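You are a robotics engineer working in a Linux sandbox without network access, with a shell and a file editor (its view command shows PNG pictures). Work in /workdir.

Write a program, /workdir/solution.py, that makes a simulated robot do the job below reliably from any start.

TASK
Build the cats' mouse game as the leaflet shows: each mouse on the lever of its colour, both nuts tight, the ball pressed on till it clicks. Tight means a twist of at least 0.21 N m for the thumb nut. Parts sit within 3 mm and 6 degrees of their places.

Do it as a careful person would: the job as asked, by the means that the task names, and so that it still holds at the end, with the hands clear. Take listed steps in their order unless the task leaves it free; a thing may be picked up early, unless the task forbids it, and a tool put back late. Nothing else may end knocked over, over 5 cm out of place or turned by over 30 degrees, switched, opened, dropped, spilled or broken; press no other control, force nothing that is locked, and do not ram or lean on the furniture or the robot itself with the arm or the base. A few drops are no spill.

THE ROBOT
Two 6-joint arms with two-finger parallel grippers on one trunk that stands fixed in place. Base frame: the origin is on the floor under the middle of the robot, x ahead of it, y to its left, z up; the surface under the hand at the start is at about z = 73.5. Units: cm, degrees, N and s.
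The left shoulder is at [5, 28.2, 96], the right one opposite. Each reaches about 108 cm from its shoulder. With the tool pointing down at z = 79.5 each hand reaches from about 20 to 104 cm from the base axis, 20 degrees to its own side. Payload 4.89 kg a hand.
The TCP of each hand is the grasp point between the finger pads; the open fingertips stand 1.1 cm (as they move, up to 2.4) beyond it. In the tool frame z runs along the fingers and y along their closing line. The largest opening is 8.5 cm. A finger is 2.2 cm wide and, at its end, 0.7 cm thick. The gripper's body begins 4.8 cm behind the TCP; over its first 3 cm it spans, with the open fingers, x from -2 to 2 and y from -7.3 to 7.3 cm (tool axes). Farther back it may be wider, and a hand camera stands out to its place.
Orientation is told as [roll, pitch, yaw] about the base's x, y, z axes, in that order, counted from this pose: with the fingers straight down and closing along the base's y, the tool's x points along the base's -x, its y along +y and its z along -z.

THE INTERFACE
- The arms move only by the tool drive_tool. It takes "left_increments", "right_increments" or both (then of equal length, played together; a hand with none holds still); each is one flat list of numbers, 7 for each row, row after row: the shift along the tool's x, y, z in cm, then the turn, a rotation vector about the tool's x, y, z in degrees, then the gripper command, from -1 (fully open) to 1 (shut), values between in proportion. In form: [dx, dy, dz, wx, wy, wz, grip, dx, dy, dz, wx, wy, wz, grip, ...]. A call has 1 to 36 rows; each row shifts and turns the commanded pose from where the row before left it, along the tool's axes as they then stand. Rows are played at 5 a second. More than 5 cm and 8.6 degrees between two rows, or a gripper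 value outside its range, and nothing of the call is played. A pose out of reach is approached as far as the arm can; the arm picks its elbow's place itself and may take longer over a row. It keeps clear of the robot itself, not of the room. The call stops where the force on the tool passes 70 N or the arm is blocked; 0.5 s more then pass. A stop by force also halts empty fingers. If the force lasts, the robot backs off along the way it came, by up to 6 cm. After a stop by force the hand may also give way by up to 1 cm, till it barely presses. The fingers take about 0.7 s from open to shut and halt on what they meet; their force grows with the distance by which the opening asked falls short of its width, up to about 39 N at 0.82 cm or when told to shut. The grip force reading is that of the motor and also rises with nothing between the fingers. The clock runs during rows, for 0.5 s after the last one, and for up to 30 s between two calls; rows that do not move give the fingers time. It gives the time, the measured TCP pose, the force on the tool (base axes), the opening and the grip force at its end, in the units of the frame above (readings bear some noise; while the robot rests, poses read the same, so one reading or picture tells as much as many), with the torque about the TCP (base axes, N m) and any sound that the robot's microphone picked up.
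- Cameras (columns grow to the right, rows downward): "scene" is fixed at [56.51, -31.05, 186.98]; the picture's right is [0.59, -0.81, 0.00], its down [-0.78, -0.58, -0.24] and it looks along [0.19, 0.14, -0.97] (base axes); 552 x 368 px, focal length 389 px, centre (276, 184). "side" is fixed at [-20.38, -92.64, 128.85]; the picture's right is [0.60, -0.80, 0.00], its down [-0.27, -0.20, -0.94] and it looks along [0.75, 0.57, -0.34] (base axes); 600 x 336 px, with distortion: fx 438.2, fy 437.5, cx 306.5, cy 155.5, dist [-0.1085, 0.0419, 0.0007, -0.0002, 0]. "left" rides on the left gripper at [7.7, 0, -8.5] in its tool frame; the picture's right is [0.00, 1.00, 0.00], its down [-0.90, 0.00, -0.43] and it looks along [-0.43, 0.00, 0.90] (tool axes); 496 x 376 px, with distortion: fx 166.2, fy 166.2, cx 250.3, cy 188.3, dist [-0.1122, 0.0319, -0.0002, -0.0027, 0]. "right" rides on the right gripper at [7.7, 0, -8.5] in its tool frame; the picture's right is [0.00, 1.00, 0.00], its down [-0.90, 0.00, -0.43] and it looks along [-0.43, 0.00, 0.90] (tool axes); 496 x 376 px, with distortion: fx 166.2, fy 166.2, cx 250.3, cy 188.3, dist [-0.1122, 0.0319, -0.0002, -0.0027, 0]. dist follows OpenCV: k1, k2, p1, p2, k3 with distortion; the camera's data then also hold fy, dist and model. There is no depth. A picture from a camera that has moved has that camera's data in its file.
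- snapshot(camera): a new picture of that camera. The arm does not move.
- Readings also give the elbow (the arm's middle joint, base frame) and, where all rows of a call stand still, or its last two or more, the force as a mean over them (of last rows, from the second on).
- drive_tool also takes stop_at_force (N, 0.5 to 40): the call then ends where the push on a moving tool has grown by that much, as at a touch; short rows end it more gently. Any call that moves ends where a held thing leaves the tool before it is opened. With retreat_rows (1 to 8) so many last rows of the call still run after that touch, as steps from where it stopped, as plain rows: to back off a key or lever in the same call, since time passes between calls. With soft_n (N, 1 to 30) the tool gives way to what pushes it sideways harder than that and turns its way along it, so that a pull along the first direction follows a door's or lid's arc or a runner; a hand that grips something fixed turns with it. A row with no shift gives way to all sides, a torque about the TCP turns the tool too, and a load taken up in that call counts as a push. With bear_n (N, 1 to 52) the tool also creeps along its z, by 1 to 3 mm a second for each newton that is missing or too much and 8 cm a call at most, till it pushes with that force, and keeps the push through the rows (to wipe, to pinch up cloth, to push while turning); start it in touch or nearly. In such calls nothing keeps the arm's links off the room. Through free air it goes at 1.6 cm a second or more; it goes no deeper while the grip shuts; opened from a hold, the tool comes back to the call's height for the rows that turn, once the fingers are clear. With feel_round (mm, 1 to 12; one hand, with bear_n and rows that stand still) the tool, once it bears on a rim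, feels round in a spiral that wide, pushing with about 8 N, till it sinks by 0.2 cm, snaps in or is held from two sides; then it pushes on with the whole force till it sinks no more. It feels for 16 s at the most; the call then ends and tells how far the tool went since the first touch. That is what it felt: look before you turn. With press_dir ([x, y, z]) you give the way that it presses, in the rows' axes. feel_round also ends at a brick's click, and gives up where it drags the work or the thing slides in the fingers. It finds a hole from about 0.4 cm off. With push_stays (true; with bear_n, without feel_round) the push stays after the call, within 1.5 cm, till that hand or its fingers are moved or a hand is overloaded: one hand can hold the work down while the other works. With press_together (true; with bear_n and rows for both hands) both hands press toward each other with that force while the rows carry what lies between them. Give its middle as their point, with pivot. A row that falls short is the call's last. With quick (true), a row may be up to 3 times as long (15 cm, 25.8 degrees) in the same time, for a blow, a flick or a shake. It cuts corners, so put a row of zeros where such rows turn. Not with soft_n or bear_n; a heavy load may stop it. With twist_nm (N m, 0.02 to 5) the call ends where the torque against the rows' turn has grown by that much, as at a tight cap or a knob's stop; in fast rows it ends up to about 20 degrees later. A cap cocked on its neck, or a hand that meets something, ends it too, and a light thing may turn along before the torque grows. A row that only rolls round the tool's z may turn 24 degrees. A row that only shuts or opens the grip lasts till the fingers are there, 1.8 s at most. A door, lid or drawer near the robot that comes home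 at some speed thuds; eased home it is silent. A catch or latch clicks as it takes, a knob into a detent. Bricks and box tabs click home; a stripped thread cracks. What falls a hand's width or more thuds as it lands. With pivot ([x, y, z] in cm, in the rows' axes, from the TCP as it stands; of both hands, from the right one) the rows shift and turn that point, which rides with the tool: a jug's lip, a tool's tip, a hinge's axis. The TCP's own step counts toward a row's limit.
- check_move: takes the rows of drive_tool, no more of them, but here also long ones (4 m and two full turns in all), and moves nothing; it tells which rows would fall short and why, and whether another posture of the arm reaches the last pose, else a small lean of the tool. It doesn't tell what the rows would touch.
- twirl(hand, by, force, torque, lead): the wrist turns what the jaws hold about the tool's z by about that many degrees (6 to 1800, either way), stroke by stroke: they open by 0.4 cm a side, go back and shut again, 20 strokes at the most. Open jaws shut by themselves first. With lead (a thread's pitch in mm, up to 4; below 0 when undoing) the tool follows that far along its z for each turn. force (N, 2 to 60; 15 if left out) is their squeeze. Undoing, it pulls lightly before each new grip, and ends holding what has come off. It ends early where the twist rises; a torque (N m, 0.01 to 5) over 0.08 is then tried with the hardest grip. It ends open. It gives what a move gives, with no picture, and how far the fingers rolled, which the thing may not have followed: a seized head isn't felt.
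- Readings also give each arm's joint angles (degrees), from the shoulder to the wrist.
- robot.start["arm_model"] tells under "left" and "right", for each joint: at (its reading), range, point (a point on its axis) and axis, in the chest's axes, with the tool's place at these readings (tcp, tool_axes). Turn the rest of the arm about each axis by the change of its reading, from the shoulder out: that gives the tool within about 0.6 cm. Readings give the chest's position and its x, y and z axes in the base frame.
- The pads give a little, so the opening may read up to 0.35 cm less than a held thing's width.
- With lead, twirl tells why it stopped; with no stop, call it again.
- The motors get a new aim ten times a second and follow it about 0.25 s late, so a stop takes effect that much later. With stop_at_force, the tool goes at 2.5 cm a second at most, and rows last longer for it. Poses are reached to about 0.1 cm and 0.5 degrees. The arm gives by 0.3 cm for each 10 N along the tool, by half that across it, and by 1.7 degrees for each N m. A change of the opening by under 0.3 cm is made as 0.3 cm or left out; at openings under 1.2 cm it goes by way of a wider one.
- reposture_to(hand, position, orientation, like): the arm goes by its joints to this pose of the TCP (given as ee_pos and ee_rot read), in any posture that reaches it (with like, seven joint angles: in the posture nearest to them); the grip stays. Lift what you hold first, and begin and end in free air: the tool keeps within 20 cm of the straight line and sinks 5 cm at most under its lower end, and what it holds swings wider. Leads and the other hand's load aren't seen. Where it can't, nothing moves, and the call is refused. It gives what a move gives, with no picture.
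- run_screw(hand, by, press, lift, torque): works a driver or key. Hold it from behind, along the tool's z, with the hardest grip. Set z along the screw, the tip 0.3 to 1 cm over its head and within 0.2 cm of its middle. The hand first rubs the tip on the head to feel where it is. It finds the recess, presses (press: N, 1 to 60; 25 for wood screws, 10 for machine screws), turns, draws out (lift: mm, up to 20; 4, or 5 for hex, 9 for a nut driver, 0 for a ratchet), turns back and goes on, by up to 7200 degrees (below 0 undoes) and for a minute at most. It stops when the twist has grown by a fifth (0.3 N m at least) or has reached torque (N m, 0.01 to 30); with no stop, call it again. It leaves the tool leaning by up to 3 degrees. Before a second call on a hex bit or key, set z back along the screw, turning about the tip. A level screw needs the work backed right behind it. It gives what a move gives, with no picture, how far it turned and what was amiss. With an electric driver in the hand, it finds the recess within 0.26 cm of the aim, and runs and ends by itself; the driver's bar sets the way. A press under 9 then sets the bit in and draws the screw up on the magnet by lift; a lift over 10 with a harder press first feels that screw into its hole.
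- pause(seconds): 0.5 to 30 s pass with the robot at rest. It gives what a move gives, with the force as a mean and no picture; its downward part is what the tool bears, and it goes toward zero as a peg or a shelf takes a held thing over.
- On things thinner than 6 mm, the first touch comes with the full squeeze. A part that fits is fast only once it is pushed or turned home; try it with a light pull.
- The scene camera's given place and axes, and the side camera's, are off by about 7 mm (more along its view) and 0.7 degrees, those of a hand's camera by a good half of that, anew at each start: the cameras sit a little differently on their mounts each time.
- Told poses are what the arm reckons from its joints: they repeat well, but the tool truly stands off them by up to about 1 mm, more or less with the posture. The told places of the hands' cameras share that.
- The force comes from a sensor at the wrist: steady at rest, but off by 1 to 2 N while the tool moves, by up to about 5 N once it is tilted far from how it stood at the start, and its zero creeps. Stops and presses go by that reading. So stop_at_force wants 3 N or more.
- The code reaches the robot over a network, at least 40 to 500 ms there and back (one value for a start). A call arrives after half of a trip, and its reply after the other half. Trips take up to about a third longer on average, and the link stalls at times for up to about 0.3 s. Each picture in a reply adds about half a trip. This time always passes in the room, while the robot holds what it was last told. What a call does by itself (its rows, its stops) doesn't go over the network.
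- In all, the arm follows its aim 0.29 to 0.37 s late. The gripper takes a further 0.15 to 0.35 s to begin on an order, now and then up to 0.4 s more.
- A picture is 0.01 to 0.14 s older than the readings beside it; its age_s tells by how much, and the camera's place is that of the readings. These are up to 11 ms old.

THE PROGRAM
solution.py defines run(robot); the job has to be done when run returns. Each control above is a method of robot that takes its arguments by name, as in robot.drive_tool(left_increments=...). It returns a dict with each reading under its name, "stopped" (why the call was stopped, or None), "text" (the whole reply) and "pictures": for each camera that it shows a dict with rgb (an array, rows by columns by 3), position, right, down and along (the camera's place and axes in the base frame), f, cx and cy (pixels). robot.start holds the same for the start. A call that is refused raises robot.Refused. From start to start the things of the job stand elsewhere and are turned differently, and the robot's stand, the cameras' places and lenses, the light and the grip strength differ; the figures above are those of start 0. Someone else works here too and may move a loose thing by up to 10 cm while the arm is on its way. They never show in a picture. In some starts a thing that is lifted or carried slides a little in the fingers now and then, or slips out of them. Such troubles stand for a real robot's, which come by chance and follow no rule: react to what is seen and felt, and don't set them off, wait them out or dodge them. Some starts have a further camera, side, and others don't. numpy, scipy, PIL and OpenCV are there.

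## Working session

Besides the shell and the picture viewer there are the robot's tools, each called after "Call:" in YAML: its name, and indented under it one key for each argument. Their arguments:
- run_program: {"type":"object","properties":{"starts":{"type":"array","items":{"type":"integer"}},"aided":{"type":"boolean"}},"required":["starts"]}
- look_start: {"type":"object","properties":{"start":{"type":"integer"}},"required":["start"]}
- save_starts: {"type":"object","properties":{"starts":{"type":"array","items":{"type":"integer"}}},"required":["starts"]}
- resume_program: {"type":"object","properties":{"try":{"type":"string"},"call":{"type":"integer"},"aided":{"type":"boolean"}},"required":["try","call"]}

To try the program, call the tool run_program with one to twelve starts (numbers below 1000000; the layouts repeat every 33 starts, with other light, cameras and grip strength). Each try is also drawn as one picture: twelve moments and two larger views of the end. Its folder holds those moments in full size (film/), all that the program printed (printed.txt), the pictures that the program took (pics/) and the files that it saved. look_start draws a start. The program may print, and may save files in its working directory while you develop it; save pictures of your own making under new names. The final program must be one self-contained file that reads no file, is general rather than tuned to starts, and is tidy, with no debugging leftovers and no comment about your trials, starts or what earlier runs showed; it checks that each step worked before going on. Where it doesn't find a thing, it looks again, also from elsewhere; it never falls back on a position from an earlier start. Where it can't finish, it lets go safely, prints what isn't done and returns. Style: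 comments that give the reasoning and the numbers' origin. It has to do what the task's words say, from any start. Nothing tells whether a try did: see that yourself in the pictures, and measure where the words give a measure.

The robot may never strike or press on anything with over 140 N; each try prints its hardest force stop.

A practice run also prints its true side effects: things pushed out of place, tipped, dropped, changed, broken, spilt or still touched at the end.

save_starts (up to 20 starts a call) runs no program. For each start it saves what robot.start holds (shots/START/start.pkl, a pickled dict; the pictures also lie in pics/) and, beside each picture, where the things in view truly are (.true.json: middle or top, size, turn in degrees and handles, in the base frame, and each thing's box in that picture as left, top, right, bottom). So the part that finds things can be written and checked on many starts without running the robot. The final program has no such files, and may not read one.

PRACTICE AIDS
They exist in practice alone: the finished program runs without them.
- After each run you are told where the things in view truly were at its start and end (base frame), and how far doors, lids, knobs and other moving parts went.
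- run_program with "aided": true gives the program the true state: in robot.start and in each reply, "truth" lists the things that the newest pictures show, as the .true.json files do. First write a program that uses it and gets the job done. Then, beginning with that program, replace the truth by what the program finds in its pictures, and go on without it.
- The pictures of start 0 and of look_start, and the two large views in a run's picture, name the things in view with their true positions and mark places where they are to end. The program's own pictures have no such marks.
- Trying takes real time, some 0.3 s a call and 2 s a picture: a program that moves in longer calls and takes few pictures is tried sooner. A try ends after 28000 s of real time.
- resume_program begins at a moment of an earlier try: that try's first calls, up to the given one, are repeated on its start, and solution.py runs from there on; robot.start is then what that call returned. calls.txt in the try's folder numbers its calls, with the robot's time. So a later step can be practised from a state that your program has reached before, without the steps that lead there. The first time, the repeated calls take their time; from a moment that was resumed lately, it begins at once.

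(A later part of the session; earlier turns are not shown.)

```bash
cd /workdir; cat src/60_plan.py src/65_steps.py src/70_hands.py
```

```text
# ----------------------------------------------------------------------------------------------
# Planning: which hand takes a part how, so that it can also put it where it is to go.
# ----------------------------------------------------------------------------------------------

RISE = 5.0  # this far over its hold on a loose part the hand is clear of it


def surface(corners, step):
    """Points about a step apart all over a convex solid."""
    points = [corners]
    for a, b, c in corners[ConvexHull(corners).simplices]:
        n = int(max(np.linalg.norm(v) for v in (a - b, b - c, c - a)) / step * 1.5) + 1
        points.append([(i * a + j * b + (n - i - j) * c) / n
                       for i in range(n + 1) for j in range(n + 1 - i)])
    points = np.vstack(points)
    kept = np.unique(np.round(points / step), axis=0, return_index=True)[1]
    return np.r_[corners, points[kept]]


@lru_cache(maxsize=None)
def hand_points(opening):
    """Points on the fingers, and on the rest of the hand."""
    solids = gripper(opening).corners + HAND_BACK.corners
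    return (np.vstack([surface(c, 0.35) for c in solids[:2]]),
            np.vstack([surface(c, 1.0) for c in solids[2:]]))


class Ground:
    """The height of everything, seen from above. A hand that is clear of it can go straight up."""

    CELL, LOW, HIGH = 0.2, np.array((36, -96)), np.array((128, 92))

    def __init__(self, scene, *but, extra=()):
        self.grid = np.moveaxis(np.mgrid[self.LOW[0]:self.HIGH[0]:self.CELL,
                                         self.LOW[1]:self.HIGH[1]:self.CELL, 0:1], 0, -1)[:, :, 0]
        # The leaflet, the tallest thing at the back, is 27 high.
        self.top = np.where(scene.at_back(self.grid), TABLE + 28, scene.floor(self.grid))
        self.top[scene.at_cabinet(self.grid)] = 250
        self.top, self.widened = self.top.astype(np.float32), {}
        for body in (*scene.bodies(*but), *extra):
            if not body.held:
                self.add(body)

    def cells(self, points):
        cells = np.round((points[..., :2] - self.LOW) / self.CELL).astype(int)
        return tuple(np.moveaxis(np.clip(cells, 0, np.array(self.top.shape) - 1), -1, 0))

    def add(self, body):
        for (planes, _, _), corners in zip(body.shape.solids, body.shape.corners):
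            i, j = self.cells(apply(body.T, corners))
            window = np.s_[i.min():i.max() + 1, j.min():j.max() + 1]
            normals = planes[:, :3] @ body.T[:3, :3].T
            room = 0.05 - planes[:, 3] - (self.grid[window] - body.T[:3, 3]) @ normals.T
            limit = room / (normals[:, 2] + 1e-9)
            rising = normals[:, 2] + 1e-9 > 0
            top, bottom = limit[..., rising].min(-1), limit[..., ~rising].max(-1)
            self.top[window] = np.maximum(self.top[window], np.where(top > bottom, top - 0.05, 0))

    def highest(self, points, within):
        if within not in self.widened:
            size = 2 * round(abs(within) / self.CELL) + 1
            form = cv2.getStructuringElement(cv2.MORPH_ELLIPSE if size < 12 else cv2.MORPH_RECT,
                                             (size, size))
            self.widened[within] = (cv2.dilate if within > 0 else cv2.erode)(self.top, form)
        return self.widened[within][self.cells(points)]

    def gap(self, points, within):
        """How far the points can sink before they meet what lies within that distance of them."""
        return np.min(points[:, 2] - self.highest(points, within))

    def room(self, arm, tool, opening, wary=0.0):
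        """How far the hand can sink, keeping 0.1 cm under the fingers and 0.6 under the rest."""
        fingers, rest = hand_points(round(opening, 1))
        return min(self.gap(apply(tool, fingers), 0.2 + wary) - 0.1,
                   self.gap(apply(tool, rest), 0.8 + wary) - 0.6,
                   self.gap(np.array(arm.posture(tool)[2]), 5) - 5.5)


@lru_cache(maxsize=None)
def grips_of(kind):
    """Tool poses in the part's frame, with the widths there and a cost for a hold that is
    shallow or far from the middle."""
    tools, widths, costs = [], [], []
    for point, closing, width in kind.grips:
        for side in (closing, -closing):
            for tilt in range(-120, 121, 5):
                along = turn(side, tilt) @ -Z
                R = np.array([np.cross(side, along), side, along]).T
                for depth in kind.depths:
                    tools.append(pose(point - (finger_reach(width) - depth) * along, R))
                    widths.append(width)
                    costs.append(0.8 * (max(kind.depths) - depth) / np.ptp(kind.depths)
                                 + 0.4 * np.linalg.norm(np.subtract(point, kind.grips[0][0])))
    return np.array(tools), np.array(widths), np.array(costs)


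class Holds:
    """The ways in which the hands can hold a part at one of some poses, and rise from there."""

    def __init__(self, arms, kind, poses, ground, rise=RISE, steepest=56):
        self.arms, self.ground, self.checked = arms, ground, {}
        self.grips, self.widths, _ = grips_of(kind)
        self.poses = np.reshape(np.array(poses)[:, None] @ kind.same, (-1, 4, 4))
        self.tools = self.poses[:, None] @ self.grips
        tilt = np.degrees(np.arccos(np.clip(-self.tools[..., 2, 2], -1, 1)))
        yaw = np.degrees(np.arctan2(-self.tools[..., 0, 1], self.tools[..., 1, 1]))
        # Fingers close level, or nearly so, or the lower one would have to get under the part.
        usable = (tilt <= steepest) & (abs(self.tools[..., 2, 1]) < 0.26) & (abs(yaw) < 170)
        tools = self.tools[usable]
        raised = tools + pose(rise * Z) - np.eye(4)
        self.costs = np.full((len(arms), *usable.shape), np.inf)
        for costs, arm in zip(self.costs, arms):
            stretch, roll, _ = arm.posture(tools)
            stretch = np.maximum(stretch, arm.posture(raised)[0])
            cost = (tilt[usable] / 40 + (roll / 150) ** 2 + 25 * np.maximum(stretch - 0.965, 0)
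                    + 6 * abs(tools[:, 2, 1]))
            costs[usable] = np.where((stretch < STRETCH) & (abs(roll) < 160), cost, np.inf)
        self.bounds = self.costs.min(1)

    def hands(self):
        """The arms that have any hold here."""
        return [arm for a, arm in enumerate(self.arms)
                if any(self.best(a, g)[0] < np.inf for g in np.argsort(self.bounds[a]))]

    def best(self, a, g):
        """For arm a and grip g: the cost, the part's pose and the opening to come or go with."""
        if (a, g) not in self.checked:
            best, arm, width = (np.inf, None, None), self.arms[a], self.widths[g]
            for k in np.argsort(self.costs[a, :, g]):
                cost, tool = self.costs[a, k, g], self.tools[k, g]
                if cost >= best[0]:
                    break
                if self.ground.room(arm, tool, width) < 0:
                    continue
                for spare, wary, penalty in (1.6, 0.4, 0), (1.2, 0, 0.4), (0.6, 0, 1.0):
                    if (cost + penalty < best[0]
                            and self.ground.room(arm, tool, width + spare, wary) >= 0):
                        best = cost + penalty, self.poses[k], width + spare
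            self.checked[a, g] = best
        return self.checked[a, g]


Move = namedtuple("Move", "cost arm grip width start wide goal release")


def plan_move(kind, take, put):
    """The cheapest move from one Holds to another, or None."""
    shallow = grips_of(kind)[2]
    bounds, best = take.bounds + put.bounds + shallow, None
    for a, g in zip(*np.unravel_index(np.argsort(bounds, axis=None), bounds.shape)):
        if bounds[a, g] >= (best.cost if best else np.inf):
            break
        end = put.best(a, g)
        if end[0] < np.inf:
            start = take.best(a, g)
            cost = start[0] + end[0] + shallow[g]
            if cost < (best.cost if best else np.inf):
                best = Move(cost, take.arms[a], take.grips[g], take.widths[g], *start[1:], *end[1:])
    return best


def free_spots(scene, ground, part):
    """For each spot where the part can stand: its poses there, and how crowded they are."""
    kind = part.kind
    spots = scene.board.T[:3, 3] + np.mgrid[-20:18:2.0, -64:65:2.0, 0:1].reshape(3, -1).T
    spots[:, 2] = scene.floor(spots)
    yaws = [0] if len(kind.same) >= 24 else range(0, 360 if len(kind.same) == 1 else 180, 15)
    poses = np.array([pose(rot=turn(Z, yaw)) @ kind.rests[0][0] for yaw in yaws])
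    crowding = []
    for T in poses:
        points = apply(T, part.shape.cloud[::3]) + spots[:, None]
        free = ((ground.highest(points, 1.6).max(1) < spots[:, 2] + 0.1)
                & (ground.highest(points, -1.0).min(1) > spots[:, 2] - 0.1)
                & (ground.highest(points, -3.0).min(1) > TABLE - 0.1))
        crowded = sum(ground.highest(points, r).max(1) > BOARD + 0.3 for r in (3, 4.5, 6))
        crowding.append(np.where(free, crowded, np.inf))
    return [(pose(spot) @ poses[row == row.min()], row.min())
            for spot, row in zip(spots, np.transpose(crowding)) if row.min() < np.inf]


def plan_rest(scene, ground, part, take, onward=None):
    """The best move that stands the part upright on a free spot; if at all possible on one
    from which it can go on to the Holds `onward`."""
    spots, crews = free_spots(scene, ground, part), [h.hands() for h in (take, onward) if h]
    if not spots or not all(crews):
        return None
    places = np.array([poses[0][:3, 3] for poses, _ in spots])
    aim = np.mean([h.poses[0, :3, 3] for h in (take, onward) if h], axis=0)
    drawback = np.linalg.norm(places - aim, axis=1) / 30 + [0.8 * crowded for _, crowded in spots]
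    # The spots are tried in the order of a rough guess, with the hand straight down on them.
    tools = np.array([pose(place + 3 * Z, DOWN) for place in places])
    guess = drawback + sum(25 * np.maximum(np.min([arm.posture(tools)[0] for arm in crew], 0), 0.96)
                           for crew in crews)
    best = None
    for count in range(20):
        k = np.argmin(guess)
        guess += 1.5 * (np.linalg.norm(places - places[k], axis=1) < 7)
        move = plan_move(part.kind, take, Holds(take.arms, part.kind, spots[k][0], ground))
        if move:
            cost = move.cost + drawback[k]
            if onward:
                then = plan_move(part.kind, Holds(take.arms, part.kind, [move.goal], ground), onward)
                cost += 2 * then.cost if then else 50
            if not best or cost < best.cost:
                best = move._replace(cost=cost)
        if count > 3 and best and best.cost < 50:
            break
    return best
# ----------------------------------------------------------------------------------------------
# The leaflet's steps 2 to 10.
# ----------------------------------------------------------------------------------------------

# at: the part's origin on the base; entry: how far above that it first meets its peg or slot.
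Step = namedtuple("Step", "sort colour at entry")

STEPS = [
    *(Step("lever", colour, (AXLE_X + 1.3, y, 2.82), 1.9) for colour, y in LANES.items()),
    Step("keeper", "brown", (AXLE_X, MIDDLE, 5.3), 1.5),
    *(Step("mouse", colour, (STUD_X, y, 4.02), 1.5) for colour, y in LANES.items()),
    *(Step("block", "white", (STUD_X, y, 4.18), 7.8) for y in ENDS),
    Step("wall", "white", (WALL_X, MIDDLE, 4.18), 0.8),
    Step("lid", "cheese", (STUD_X, MIDDLE, 7.58), 2.25),
    *(Step("nut", "brass", (STUD_X, y, 9.0), 0.95) for y in ENDS),
    *(Step("drum", colour, (*POST, 3.4 + 4 * k), 17.4 - 4 * k)
      for k, colour in enumerate(("beige", "teal", "beige", "teal"))),
    Step("ball", "pink", (*POST, 20.24), 1.4),
]


# ----------------------------------------------------------------------------------------------
# Handling: looking, taking and setting down.
# ----------------------------------------------------------------------------------------------

TOUCH = 4  # N; the force reading is off by 1 to 2 N while the tool moves


class Setback(Exception):
    """Something did not go as planned, and the step is to be tried again."""


class Hands:
    def __init__(self, robot):
        self.robot, self.scene = robot, Scene()
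        self.arms = [Arm(robot, "left"), Arm(robot, "right")]
        # The part in the working hand, the move that it was taken for, and its width in the grip.
        self.held, self.move, self.width = None, None, 0

    def nearest(self, point):
        return min(self.arms, key=lambda arm: arm.posture(pose(point, DOWN))[0])

    def park(self, arm):
        """Beside the robot and short of the table, the hand is out of the other one's way."""
        home = tool_pose((48, 46 * arm.side, 106))
        if apart(arm.aim, home)[0] > 2:
            self.fly(arm, home)

    def travel(self, arm, goal):
        self.park(next(other for other in self.arms if other is not arm))
        self.fly(arm, goal)

    def fly(self, arm, goal):
        """Goes up, across and down, no higher than need be: what slips out shall not fall far."""
        if self.scene.base.T is None:  # the first looks are all taken from above the post's height
            arm.go(goal, goal)
            return
        ground = Ground(self.scene)
        points = np.vstack(hand_points(round(max(arm.asked, arm.opening), 1)))[::3]
        if self.held:
            points = np.r_[points, apply(self.held.T, self.held.shape.cloud)]

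        def spare(T):
            """A loose part may be anywhere by now, and none is taller than 5.6."""
            spots = apply(T, points)
            return min(ground.gap(spots, 2.4) - 1, spots[:, 2].min() - BOARD - 6.6,
                       ground.gap(np.array(arm.posture(T)[2]), 5) - 6)

        direct = [arm.aim, *line(arm.aim, goal, 4.0)]
        for height in np.arange(BOARD + 7, BOARD + 45, 1.5):
            across = [arm.within_reach(shifted(T, max(height - T[2, 3], 0) * Z)) for T in direct]
            if all(spare(T) > 0 for T in across):
                break
        # The arm lags and would cut the corners, so it waits there.
        up, down = ([arm.within_reach(T) for T in line(a, b, 3.0)] if apart(a, b)[0] > 0.5 else []
                    for a, b in ((arm.aim, across[0]), (across[-1], goal)))
        stopped = arm.go(*up, *up[-1:], *across, *across[-1:] * bool(down), *down, step=4.9)
        self.check_hold(arm)
        if stopped:
            raise Setback(f"the {arm.name} arm was stopped on its way: {stopped}")

    def check_hold(self, arm):
        if self.held and (abs(arm.opening - self.width) > 0.6
                          or "left the tool" in (arm.reply["stopped"] or "")):
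            part, self.held = self.held, None
            part.T, part.held = arm.tool @ part.T, False
            part.T[2, 3] = BOARD + 1
            raise Setback(f"the {part.name} is not in the fingers")

    def look_at(self, arm, point, earlier=(), distance=17, but=None):
        """Takes a picture of the point, from a side that the earlier views leave open."""
        ground, options = Ground(self.scene), []
        covers = [b for b in self.scene.bodies(but, near=point, radius=12) if not b.held]
        around = point + 1.2 * ring(8) + 0.5 * Z
        sight = turn(X, -8) @ Z  # just ahead of the fingers
        for lean, yaw, more in product((0, 15, 30, 45), range(-120, 121, 30), (0, 5, 11)):
            R = turn(Y, -lean) @ turn(Z, yaw) @ DOWN
            tool = pose(point - R @ apply(MOUNT, (distance + more) * sight), R)
            eye, (stretch, roll, _) = (tool @ MOUNT)[:3, 3], arm.posture(tool)
            parallax = min([50, *(angle(eye - point, v.eye[:3, 3] - point) for v in earlier)])
            cost = more / 8 + lean / 50 - parallax / 15 + apart(tool, arm.aim)[1] / 200
            cost += 3 * sum(hidden(around, eye, b.shape, b.T, 0).mean() for b in covers)
            cost += 500 * max(stretch - STRETCH, 0) + 50 * (abs(roll) > 160)
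            options.append((cost, tool))
        tools = [arm.within_reach(tool) for _, tool in sorted(options, key=lambda entry: entry[0])]
        high = arm.within_reach(shifted(tools[0], 20 * Z))
        arm.asked = OPEN
        self.travel(arm, next((T for T in tools if ground.room(arm, T, OPEN, 1.6) > 2
                               and T[2, 3] > BOARD + 7.5), high))
        return arm.look()

    def survey(self):
        """Pictures of all that the arms can reach: a near row leaning forward, then a far one."""
        views = []
        for arm in self.arms:
            arm.asked = OPEN
            # The forearm runs 13 outboard of the hand, and on the left a tall cabinet stands near.
            outer, inner = (39, 2) if arm.side > 0 else (-62, -14)
            for x, y, z, pitch in [*((68, y, 97, -12) for y in np.linspace(outer, inner, 3)),
                                   *((80, y, 99, 0) for y in np.linspace(inner, outer, 4))]:
                self.travel(arm, tool_pose((x, y, z), (0, pitch, 0)))
                views.append(arm.look())
        return views

    def first_look(self):
        """Finds the base, learns from it how the cameras sit, and finds the parts."""
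        views = self.survey()
        if not self.scene.find_base(views):
            self.scene.base.T = None
            raise Setback("the base was not found")
        x, y, _ = self.scene.base.T[:3, 3]
        for arm in self.arms[::-1]:
            for angles in (0, 0, 65), (0, -35, 0), (0, 0, -65):
                place = (min(x - 9, 79), arm.side * max(arm.side * (y + 2), -2), 99)
                self.travel(arm, tool_pose(place, angles))
                views.append(arm.look())
        self.scene.calibrate(views)
        self.scene.find_parts(views)

    def inspect(self, part):
        """Two close looks from different sides tell just how a loose part lies."""
        for _ in range(3):
            if part.T is None:
                self.scene.find_again(self.survey())
            if part.T is None:
                continue
            point, arm, views = part.centre, self.nearest(part.centre), []
            for _ in range(2):
                views.append(self.look_at(arm, point, views, but=part))
            if self.scene.find_near(part, views) and np.linalg.norm(part.centre - point) < 3:
                if part.sort == "mouse":
                    part.T = facing(part, views)
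                return views
        raise Setback(f"the {part.name} was not found")

    def take(self, part, move, views):
        """Takes the part as planned, after a last look from just above it."""
        arm, grip = move.arm, inv(part.T) @ move.start @ move.grip
        views = ([v for v in views if v.camera is arm.camera]
                 or [self.look_at(arm, part.centre, but=part)])
        closing = (part.T @ grip)[:3, 1]
        back = RISE * unit(Z - closing * closing[2])
        arm.asked = move.wide
        self.travel(arm, shifted(part.T @ grip, back))
        arm.grip(move.wide)
        views.append(arm.look())
        slack = (0.3, 0.3, 0.02, 0.2, 0.2, 3) if part.flat else (0.3, 0.3, 0.3, 4, 4, 4)
        body, _ = self.scene.judge(part, part.T, views, slack, (2, 1.2, 0.8))
        merit = self.scene.judge(part, body.T, views[-1:], ARM_SLACK, (1.2,))[1]
        if part.sort == "mouse" and part.lean < 5:
            body.T = facing(body, views)
        log("take", part.name, arm.name, "angles", angles_of(body.T @ grip), "shift", body.T[:3, 3] - part.T[:3, 3], f"{apart(body.T, part.T)[1]:.1f}deg merit {merit:.2f}")  # DBG
        if merit < 0.35 or apart(body.T, part.T)[0] > 0.6 or apart(body.T, part.T)[1] > 15:
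            raise Setback(f"the {part.name} is not where it was")
        tool = body.T @ grip
        arm.go(shifted(tool, back * 0.9))
        stopped = arm.go(tool, step=0.5, stop_at_force=TOUCH)
        if stopped and apart(arm.tool, tool)[0] > 0.25:
            arm.go(shifted(tool, back))
            raise Setback(f"the fingers met something beside the {part.name}")
        # A hard grip would squeeze the ball's bore oval, and then it would not go on its pin.
        arm.grip(move.width - 0.3 if part.kind.soft else 0)
        log("   width", arm.opening, move.width, "off", (inv(arm.tool) @ tool)[:3, 3], rotvec((inv(arm.tool) @ tool)[:3, :3]), "F", arm.read("ft_force"), stopped)  # DBG
        if abs(move.width - arm.opening) > 0.4:
            arm.grip(move.wide)
            arm.go(shifted(tool, back))
            raise Setback(f"the {part.name} was not gripped as planned")
        # The pads centre the part; along them it is off by as much as the arm fell short.
        part.T = pose((inv(arm.tool) @ tool)[:3, 3] * (1, 0, 1)) @ inv(move.grip)
        self.held, self.move, self.width, part.held = part, move, arm.opening, True
        # What lies on the game may be caught in it, and the game must not come up with it.
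        if part is not self.scene.base and self.scene.over_base(tool[:3, 3]) and arm.go(
                shifted(arm.aim, 1.5 * Z), step=0.3, stop_at_force=6):
            self.check_hold(arm)
            arm.go(tool)
            self.release(arm, move.wide)
            raise Setback(f"the {part.name} is caught")

    def release(self, arm, opening, rise=RISE):
        part, self.held = self.held, None
        part.T, part.held = arm.tool @ part.T, False
        arm.grip(opening)
        arm.go(arm.within_reach(shifted(arm.aim, rise * Z)), step=1.5)

    def set_down(self, place):
        """Lowers the held part till it touches; returns how far over the place that was."""
        arm, tool = self.move.arm, place @ inv(self.held.T)
        self.travel(arm, shifted(tool, RISE * Z))
        arm.go(shifted(tool, -0.6 * Z), step=0.5, stop_at_force=TOUCH)
        self.check_hold(arm)
        log("   set down", arm.tool[:3, 3] - tool[:3, 3], bool(arm.reply["stopped"]))  # DBG
        return arm.tool[2, 3] - tool[2, 3]

    def put_back(self):
        self.set_down(self.move.start)
        self.release(self.move.arm, self.move.wide)

    def shift(self, part, move, views):
        """Moves a part to a free spot."""
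        self.take(part, move, views)
        if self.set_down(move.goal) < 1:
            self.release(move.arm, move.release)
        else:  # something has been put there meanwhile
            self.put_back()
            self.scene.find_again(self.survey())

    def holds_on(self, part, keep_clear=(), depth=0):
        """Looks at a loose part; returns the views and the holds on it. If there are none, a
        neighbour that hems it in is moved first."""
        for _ in range(3):
            views = self.inspect(part)
            take = Holds(self.arms, part.kind, [part.T], Ground(self.scene, part))
            if take.hands():
                return views, take
            cloud = apply(part.T, part.shape.cloud)
            near = [p for p in self.scene.bodies(part, self.scene.base, *keep_clear,
                                                 near=part.centre, radius=10) if p.on_base is None]
            if not near or depth > 1:
                break
            self.put_aside(max(near, key=lambda p: depth_in(cloud, p).max() + 99 * bool(Holds(
                self.arms, part.kind, [part.T], Ground(self.scene, part, p)).hands())),
                (*keep_clear, part), depth + 1)
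        raise Setback(f"the fingers have no room at the {part.name}")

    def put_aside(self, part, keep_clear, depth=0):
        views, take = self.holds_on(part, keep_clear, depth)
        move = plan_rest(self.scene, Ground(self.scene, part, extra=keep_clear), part, take)
        if not move:
            raise Setback(f"there is no free spot for the {part.name}")
        self.shift(part, move, views)
```

```bash
cd /workdir; cat src/80_build.py src/99_debug.py; cat build.sh exp.sh; cat exp/cap1.py
```

```text
# ----------------------------------------------------------------------------------------------
# Building.
# ----------------------------------------------------------------------------------------------

HOVER = 0.7  # how far over its peg or slot a part is lined up
FIRM = 10  # N; more than feeling round bears with, so that never starts on a part that is sinking
# How far a part may be off where it was taken, and how far it may slide and swing between the pads.
GRIPPED, SLID = (0.06, 0.02, 0.06, 0.3, 0.6, 0.3), (0.5, 0.03, 0.5, 0.5, 8, 0.5)
PITCH = 1.1  # mm; the nuts sink 0.31 cm in 1050 degrees
TIGHT = 0.3  # N m: the task's 0.21, and room for the error of the wrist's reading


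class Builder(Hands):
    def near_place(self):
        """Where the base has to be for a hand to come straight down on the studs and the wall."""
        T = pose((*self.scene.base.T[:2, 3], BOARD))
        far = np.array([pose((x, y, 10), DOWN)
                        for x, y in ((WALL_X, MIDDLE), (STUD_X, ENDS[0]), (STUD_X, ENDS[1]))])
        while np.min([arm.posture(T @ far)[0] for arm in self.arms], 0).max() > 0.977:
            T = shifted(T, -0.25 * X)
        return T

    def look_at_base(self):
        base, views = self.scene.base, []
        for _ in range(2):
            point = apply(base.T, (0, 2, 3))
            views.append(self.look_at(self.nearest(point), point, views, 24, base))
        if not self.scene.find_base_near(views):
            self.scene.find_again(self.survey())
            raise Setback("the base was not where it had been")
        return views

    def fetch_base(self):
        """Clears the way and draws the base nearer, by one of its bearings."""
        scene, base, goal = self.scene, self.scene.base, self.near_place()
        way = base.T[0, 3] - goal[0, 3]
        if way < 1 and abs(heading(base.T)) < 10:
            return
        lane = Body(Shape().box((-12, 10 + way), (-19.5, 19.5), (-1, 3)), goal)
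        built = [part for part in scene.parts if part.on_base is not None]
        for part in scene.bodies(base, *built)[::-1]:
            if depth_in(apply(part.T, part.shape.cloud), lane).max() > 0:
                self.put_aside(part, (lane,))
        views = self.look_at_base()
        move = plan_move(base.kind, Holds(self.arms, base.kind, [base.T], Ground(scene, base)),
                         Holds(self.arms, base.kind, [goal], Ground(scene, base, *built)))
        if not move:
            raise Setback("the base is out of reach")
        self.take(base, move, views)
        stopped = move.arm.go(goal @ move.grip, step=0.8, stop_at_force=25)
        log("   drag", stopped, move.arm.read("ft_force"))  # DBG
        self.release(move.arm, move.release)
        self.look_at_base()
        if base.T[0, 3] - goal[0, 3] > 1.5:
            raise Setback("the base did not come along")

    def see_both(self, body, views, *more):
        """Fits the base and a body to the same pictures, so that the arm's errors drop out."""
        scene = self.scene
        base = Body(scene.base.shape, scene.base.T, (0.3, 0.3, 0.1, 0.3, 0.3, 1))
        others = [b for b in scene.bodies(scene.base) if not any(
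            b is o.part for o in (body, *more))]
        fit([base, body, *more], views, others, (4, 2, 1, 0.6))
        if base.support < 0.45:
            raise Setback("the base is not where it was")
        scene.move_base(pose((*base.T[:2, 3], BOARD), turn(Z, heading(base.T))))
        return base

    def in_hand(self, view):
        """Where the held part is in the fingers: as it was taken, unless it has slid."""
        part, others = self.held, self.scene.bodies(self.held, near=view.tool[:3, 3], radius=10)
        taken, slid = (Body(part.shape, part.T, slack, True, part) for slack in (GRIPPED, SLID))
        fit([taken], [view], others, (2, 1))
        fit([slid], [view], others, (8, 5, 3, 2, 1))
        if slid.support > taken.support + 0.08:
            log("   SLID", (slid.T - part.T)[:3, 3], rotvec(slid.T[:3, :3] @ part.T[:3, :3].T), round(taken.support, 2), round(slid.support, 2))  # DBG
            part.T = slid.T
        return Body(part.shape, part.T, GRIPPED, True, part)

    def line_up(self, arm, step, spin):
        """Brings the part just over its seat, first seen from a little higher. Returns the tool
        pose at which it will be home."""
        scene, part = self.scene, self.held
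        self.travel(arm, arm.within_reach(shifted(
            scene.base.T @ pose(step.at) @ spin @ inv(part.T), (step.entry + HOVER + 1.5) * Z)))
        # A mouse's peg is on a lever, and that has some play.
        levers = [p for p in scene.parts if step.sort == "mouse" and p.name == f"{step.colour} lever"]
        for _ in range(5):
            view = arm.look()
            held = self.in_hand(view)
            pegs = [Body(p.shape, p.T, (0.2, 0.2, 0.1, 0.5, 0.5, 1.5), part=p) for p in levers]
            base = self.see_both(held, [view], *pegs)
            seat = base.T @ pose(step.at) @ spin
            for peg in pegs:
                seat[:2, 3] = apply(peg.T, (6.2, 0, 2))[:2]
            home, up = seat @ inv(held.T), (step.entry + HOVER) * base.T[:3, 2]
            log("   line up", (home[:3, 3] + up - view.true_tool[:3, 3]), rotvec(home[:3, :3] @ view.true_tool[:3, :3].T), "held", (held.T - part.T)[:3, 3], rotvec(held.T[:3, :3] @ part.T[:3, :3].T), "base", round(base.T[2, 3] - BOARD, 2), rotvec(base.T[:3, :3]), "sup", np.array([b.support for b in (base, held, *pegs)]))  # DBG
            if apart(held.T, inv(self.move.grip))[0] > 0.3 or apart(held.T, inv(self.move.grip))[1] > 3:
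                if (Ground(scene).room(arm, home, self.move.release) < -0.1 or arm.posture(home)[0] > STRETCH
                        or step.sort == "nut" and angle(home[:3, 2], -Z) > 3):
                    raise Setback(f"the {part.name} has slid too far in the fingers")
            ends = apply(held.T, part.shape.cloud)
            miss = np.abs(apply(shifted(home, up), ends) - apply(view.true_tool, ends)).max((0)) / (1, 1, 3)
            arm.go(shifted(home, up) @ inv(view.true_tool) @ arm.aim, step=1)
            self.check_hold(arm)
            if miss.max() < 0.25:
                break
        part.T = held.T
        return shifted(arm.aim, -up)

    def lower(self, arm, home, short=0.3):
        """Lowers the part till it touches. Where that is too soon, a firmer push gets it over a
        chamfer or past a rub; if it stays, it bears on a rim, and the hand feels round."""
        down = unit(home[:3, 3] - arm.aim[:3, 3])

        def left():
            return (home[:3, 3] - arm.tool[:3, 3]) @ down

        for _ in range(3):
            for force, pace in (TOUCH, 0.4), (FIRM, 0.2):
                arm.go(shifted(arm.aim, (left() + 0.4) * down), step=pace, stop_at_force=force)
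                self.check_hold(arm)
                log("   lower", force, arm.tool[:3, 3] - home[:3, 3], "F", arm.read("ft_force"), "M", arm.read("moment"), bool(arm.reply["stopped"]), *extra(arm.reply)[1:])  # DBG
                if left() < short:
                    return
            arm.play([arm.aim] * 2, bear_n=8, feel_round=3, press_dir=list(down @ arm.aim[:3, :3]))
            self.check_hold(arm)
            log("   feel", arm.tool[:3, 3] - home[:3, 3], "F", arm.read("ft_force"), [x[:90] for x in extra(arm.reply)])  # DBG
            if left() < short:
                return
        raise Setback(f"the {self.held.name} does not go in")

    def tighten(self, arm, home):
        """Twirls the nut down, some six turns, till the twist is reached with it on the lid."""
        nut, self.held = self.held, None
        nut.held, grip = False, nut.T
        for _ in range(7):
            arm.note(self.robot.twirl(hand=arm.name, by=1800, lead=PITCH, torque=TIGHT), arm.aim)
            arm.asked, tight = arm.opening, "torque" in (arm.reply["stopped"] or "")
            nut.T, left = arm.tool @ grip, arm.tool[2, 3] - home[2, 3]
            log("   twirl", arm.tool[:3, 3] - home[:3, 3], angles_of(arm.tool), extra(arm.reply))  # DBG
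            arm.go(pose(arm.aim[:3, 3], home[:3, :3]), step=1)
            if tight and left < 0.35:
                return
            seen = Body(nut.shape, pose(nut.T[:3, 3]), (0.2, 0.2, 0.3, 2, 2, 2), part=nut)
            base = self.see_both(seen, [arm.look()])
            log("   nut", (inv(base.T) @ seen.T)[:3, 3], round(seen.support, 2), (seen.T - arm.tool @ grip)[:3, 3])  # DBG
            if seen.support < 0.5:
                break
            arm.go(shifted(arm.aim, (seen.T - arm.tool)[:3, 3] * (1, 1, 0)))
            if tight:  # too soon, so it sits askew: back off and let the thread take anew
                arm.note(self.robot.twirl(hand=arm.name, by=-300, lead=-PITCH), arm.aim)
                arm.asked = seen.shape.cloud[:, 0].max() * 2 + 1.2
                arm.go(arm.aim, pose(arm.aim[:3, 3], home[:3, :3]))
        arm.go(shifted(arm.aim, RISE * Z), step=1.5)
        raise Setback("a nut did not get tight")

    def press_on(self, arm, home):
        mark("press", self)  # DBG
        for force in 12, 20, 28, 36, 46:
            arm.play([arm.aim] * 5, bear_n=force, press_dir=list(-arm.aim[2, :3]))
            log("   press", force, arm.tool[:3, 3] - home[:3, 3], arm.read("ft_force"), arm.opening, extra(arm.reply))  # DBG
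            arm.look()
            if "click" in arm.reply["text"]:
                break

    def prepare(self, part, step):
        """Returns the move that takes the part to its seat. Where none does so from where it is,
        as it leans, lies or is too far off, it is first stood on a better spot."""
        scene = self.scene
        for _ in range(4):
            views, take = self.holds_on(part)
            ground = Ground(scene, part)
            put = Holds(self.arms, part.kind, [scene.base.T @ pose(step.at)], ground,
                        step.entry + HOVER, 1 if step.sort == "nut" else 56)
            move = plan_move(part.kind, take, put) if part.flat and part.lean < 5 else None
            log("plan", part.name, part.centre, f"merit {part.merit:.2f} lean {part.lean:.0f} flat {part.flat}", move and round(move.cost, 1))  # DBG
            if move:
                return move, views
            move = plan_rest(scene, ground, part, take, put)
            if not move:
                raise Setback(f"there is no way to bring the {part.name} to its place")
            self.shift(part, move, views)
        raise Setback(f"the {part.name} does not come to stand upright")

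    def build_in(self, step):
        scene = self.scene
        self.fetch_base()
        loose = [p for p in scene.parts if p.name == f"{step.colour} {step.sort}" and p.on_base is None]
        part = min(loose, key=lambda p: 999 if p.T is None else
                   np.linalg.norm(p.centre - apply(scene.base.T, step.at)) + 2 * p.lean)
        move, views = self.prepare(part, step)
        self.take(part, move, views)
        arm, spin = move.arm, inv(scene.base.T @ pose(step.at)) @ move.goal
        if step.sort == "nut":  # from this turn of the hand, the strokes keep its camera off the post
            spin = pose(rot=turn(Z, -angles_of(move.goal @ move.grip)[2])) @ spin
        mark("hover", self, step=step, arm=arm.name, spin=spin)  # DBG
        self.seat(arm, part, step, spin)

    def seat(self, arm, part, step, spin):
        home = self.line_up(arm, step, spin)
        self.lower(arm, home, {"nut": step.entry, "ball": step.entry + 0.3}.get(step.sort, 0.35))
        # The light base goes along with the part where the hand has pushed it aside.
        self.scene.move_base(shifted(self.scene.base.T, 0.7 * (arm.tool - home)[:3, 3] * (1, 1, 0)))
        if step.sort == "nut":
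            self.tighten(arm, home)
            arm.go(arm.within_reach(shifted(arm.aim, RISE * Z)), step=1.5)
        else:
            if step.sort == "ball":
                self.press_on(arm, home)
            self.release(arm, self.move.release, max(RISE, step.entry + HOVER))
        self.check_seat(arm, part, pose(step.at) @ spin)

    def check_seat(self, arm, part, place):
        """Sees whether the part has stayed in its place; in doubt, also from two other sides."""
        views = [arm.look()]
        while True:
            body = Body(part.shape, self.scene.base.T @ place, (0.2, 0.2, 0.05, 1, 1, 1), part=part)
            base = self.see_both(body, views)
            off, tilt = apart(base.T @ place, body.T)
            log("   seated", (inv(base.T) @ body.T - place)[:3, 3], rotvec((inv(base.T) @ body.T)[:3, :3] @ place[:3, :3].T), f"sup {body.support:.2f} {base.support:.2f} base", base.T[:3, 3], round(heading(base.T), 2))  # DBG
            if body.support > 0.5 and off < 0.5 and tilt < 5:
                part.on_base = inv(base.T) @ body.T
                self.scene.move_base(self.scene.base.T)
                return
            if len(views) > 1:
                raise Setback(f"the {part.name} does not sit in its place")
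            for _ in range(2):
                views.append(self.look_at(arm, part.centre, views, but=part))

    def persist(self, action, *arguments):
        """Does the action; after a setback the hand is emptied and the base is seen anew."""
        for attempt in range(5):
            try:
                if self.held:
                    self.put_back()
                if attempt and self.scene.base.T is not None:
                    self.look_at_base()
                return action(*arguments)
            except Setback as setback:
                print(f"Setback: {setback}.")
                log("SETBACK", setback)  # DBG
        raise Setback("there were too many setbacks")


def run(robot):
    builder = Builder(robot)
    builder.persist(builder.first_look)
    mark("surveyed", builder)  # DBG
    builder.persist(builder.fetch_base)
    for step in STEPS:
        mark("step", builder, step=step)  # DBG
        builder.persist(builder.build_in, step)


import pickle, time, os, traceback
np.set_printoptions(precision=2, suppress=True, linewidth=250)
CALLS = [0]
LOG = []
def log(*a):
    with open("log.txt", "a") as f: print(f"[{CALLS[0]}]", *a, file=f)
def state_of(b):
    S = b.scene
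    return dict(parts=[(p.T, p.held, p.on_base, p.flat, p.merit) for p in (S.base, *S.parts)], board=S.board.T,
                arms=[(a.aim, a.asked, a.camera.error, a.camera.woods) for a in b.arms], width=b.width, calls=CALLS[0],
                move=b.move and tuple(b.move._replace(arm=b.arms.index(b.move.arm))))
def restore(b, st):
    S = b.scene
    for p, v in zip((S.base, *S.parts), st["parts"]):
        p.T, p.held, p.on_base, p.flat, p.merit = v
        if p.held: b.held = p
    S.board.T, b.width, CALLS[0] = st["board"], st["width"], st["calls"]
    if st.get("move"): m = Move(*st["move"]); b.move = m._replace(arm=b.arms[m.arm])
    for a, v in zip(b.arms, st["arms"]):
        a.aim, a.asked, a.camera.error, a.camera.woods = v
        a.camera.woods = [w for w in a.camera.woods if not np.isnan(w).any()]
MARKS = {}
def mark(name, b, **more):
    st = state_of(b); st.update({k: tuple(v) if isinstance(v, tuple) else v for k, v in more.items()}); st["name"] = name
    MARKS[CALLS[0]] = st
    if name != "hover": log("=====", name, more.get("step", ("", ""))[:2], f"t={max(a.reply['time'] for a in b.arms):.0f}")
    pickle.dump((MARKS, LOG), open("marks.pkl", "wb"))
class Spy:
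    def __init__(self, robot):
        self.robot, self.start, self.b = robot, robot.start, None
    def __getattr__(self, name):
        def call(**k):
            r = getattr(self.robot, name)(**k)
            CALLS[0] += 1
            e = {x: y for x, y in r.items() if x not in ("pictures", "text", "truth")}
            if name == "snapshot":
                e["picture"] = {x: y for x, y in r["pictures"][k["camera"]].items() if x != "rgb"}
                e["state"] = state_of(self.b) if self.b else None
                e["opening"] = [a.opening for a in self.b.arms if a.name == k["camera"]][0]
                e["truth"] = r.get("truth")
                os.makedirs("views", exist_ok=True)
                cv2.imwrite(f"views/{CALLS[0]}.png", np.asarray(r["pictures"][k["camera"]]["rgb"])[:, :, ::-1])
                if e["state"]: e["state"]["arms"] = [(*v[:3], np.median(v[3], 0) if v[3] else None) for v in e["state"]["arms"]]
            elif r["stopped"] or name != "drive_tool": e["text"] = r["text"]
            for x in r:
                if 'leant' in x or 'blocked' in str(r.get('stopped')) and x == 'stopped': log('!!!!', x, r['stopped'])
            LOG.append((CALLS[0], name, {x: y for x, y in k.items()}, e))
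            return r
        return call
_init = Hands.__init__
def _spied(self, robot):
    spy = Spy(robot); _init(self, spy); spy.b = self
Hands.__init__ = _spied
_run = run
def guarded(f):
    def run(robot):
        try: f(robot)
        except SystemExit: pass
        except Exception: print(traceback.format_exc()[-700:])
        pickle.dump((MARKS, LOG), open("marks.pkl", "wb"))
    return run
run = guarded(_run)
def resumed(robot, run, call):
    """Builder in the state of the last mark or snapshot up to this call."""
    M, L = pickle.load(open(f"/workdir/runs/{run}/marks.pkl", "rb"))
    start = pickle.load(open("/workdir/shots/0/start.pkl", "rb"))
    class R:
        def __getattr__(self, name): return getattr(robot, name)
    r = R(); r.start = start
    b = Builder(r)
    if call in M: st = M[call]
    else:
        st = [l for l in L if l[0] <= call and l[1] == "snapshot"][-1][3]["state"]
        st["arms"] = [(*v[:3], [v[3]] * 9) for v in st["arms"]]
    restore(b, st); CALLS[0] = call
    MARKS.update({k: v for k, v in M.items() if k <= call}); LOG.extend(l for l in L if l[0] <= call)
    for a in b.arms:
        a.reply = [l for l in L if l[0] <= call and l[1] != "snapshot"][-1][3]
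        if call not in M: a.aim = a.tool
    return b, st
def extra(r):
    return [l for l in r["text"].split("\n") if not l.startswith(("time", "left", "right", "chest", "hardest", "stops so"))]
#!/bin/bash
cd /workdir; cat src/*.py > core.py
#!/bin/bash
# exp.sh file : solution.py = core + experiment
cd /workdir && ./build.sh && cat core.py $1 > solution.py && python3 -m py_compile solution.py && wc -l solution.py
def seat(self, a, part, step, spin):
    home = self.line_up(a, step, spin)
    def say(n,*m): print(n,a.tool[:3,3]-home[:3,3],angles_of(a.tool),a.read("ft_force"),*m,[x[:80] for x in extra(a.reply) if 'changed by' not in x])
    if step.sort=='ball':
        def inh():
            B=Body(part.shape,part.T,SLID,True); fit([B],[a.look()],(),(5,3,2,1)); return B.T
        T0=last=inh(); print((T0-part.T)[:3,3])
        for d in (0,0),(.1,0),(-.1,0),(0,.1),(0,-.1),(.2,0),(-.2,0),(0,.2),(0,-.2),(.3,0),(-.3,0):
            up=(T0-last)[2,3]; T=shifted(home,(*d,-up))
            if up>1.3: break
            a.go(shifted(a.aim,Z),shifted(T,2*Z),shifted(T,2*Z)); a.go(shifted(T,.9*Z),step=.2); part.T=last; new=inh(); say(d,(new-last)[:3,3],round(rotvec(new[:3,:3]@T0[:3,:3].T)[1],1)); last=new
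        a.go(shifted(a.aim,2*Z)); part.T=last; self.put_back(); return
    mark('nut',self,home=home)
    for d in [(x,0) for x in (-.4,-.25,-.15,-.05,.05,.15,.25,.4)]+[(0,y) for y in (-.4,-.25,-.15,0,.15,.25,.4)]:
        T=shifted(home,(*d,1.3))
        a.go(shifted(a.aim,.6*Z),shifted(T,.5*Z),T)
        a.go(shifted(T,-1.2*Z),step=.2,stop_at_force=4); say(d)
Builder.seat=seat
@guarded
def run(robot):
    b = Builder(robot)
    b.first_look(); mark("surveyed", b)
    b.persist(b.fetch_base); b.build_in(STEPS[-1])
    b.build_in(STEPS[13])
```

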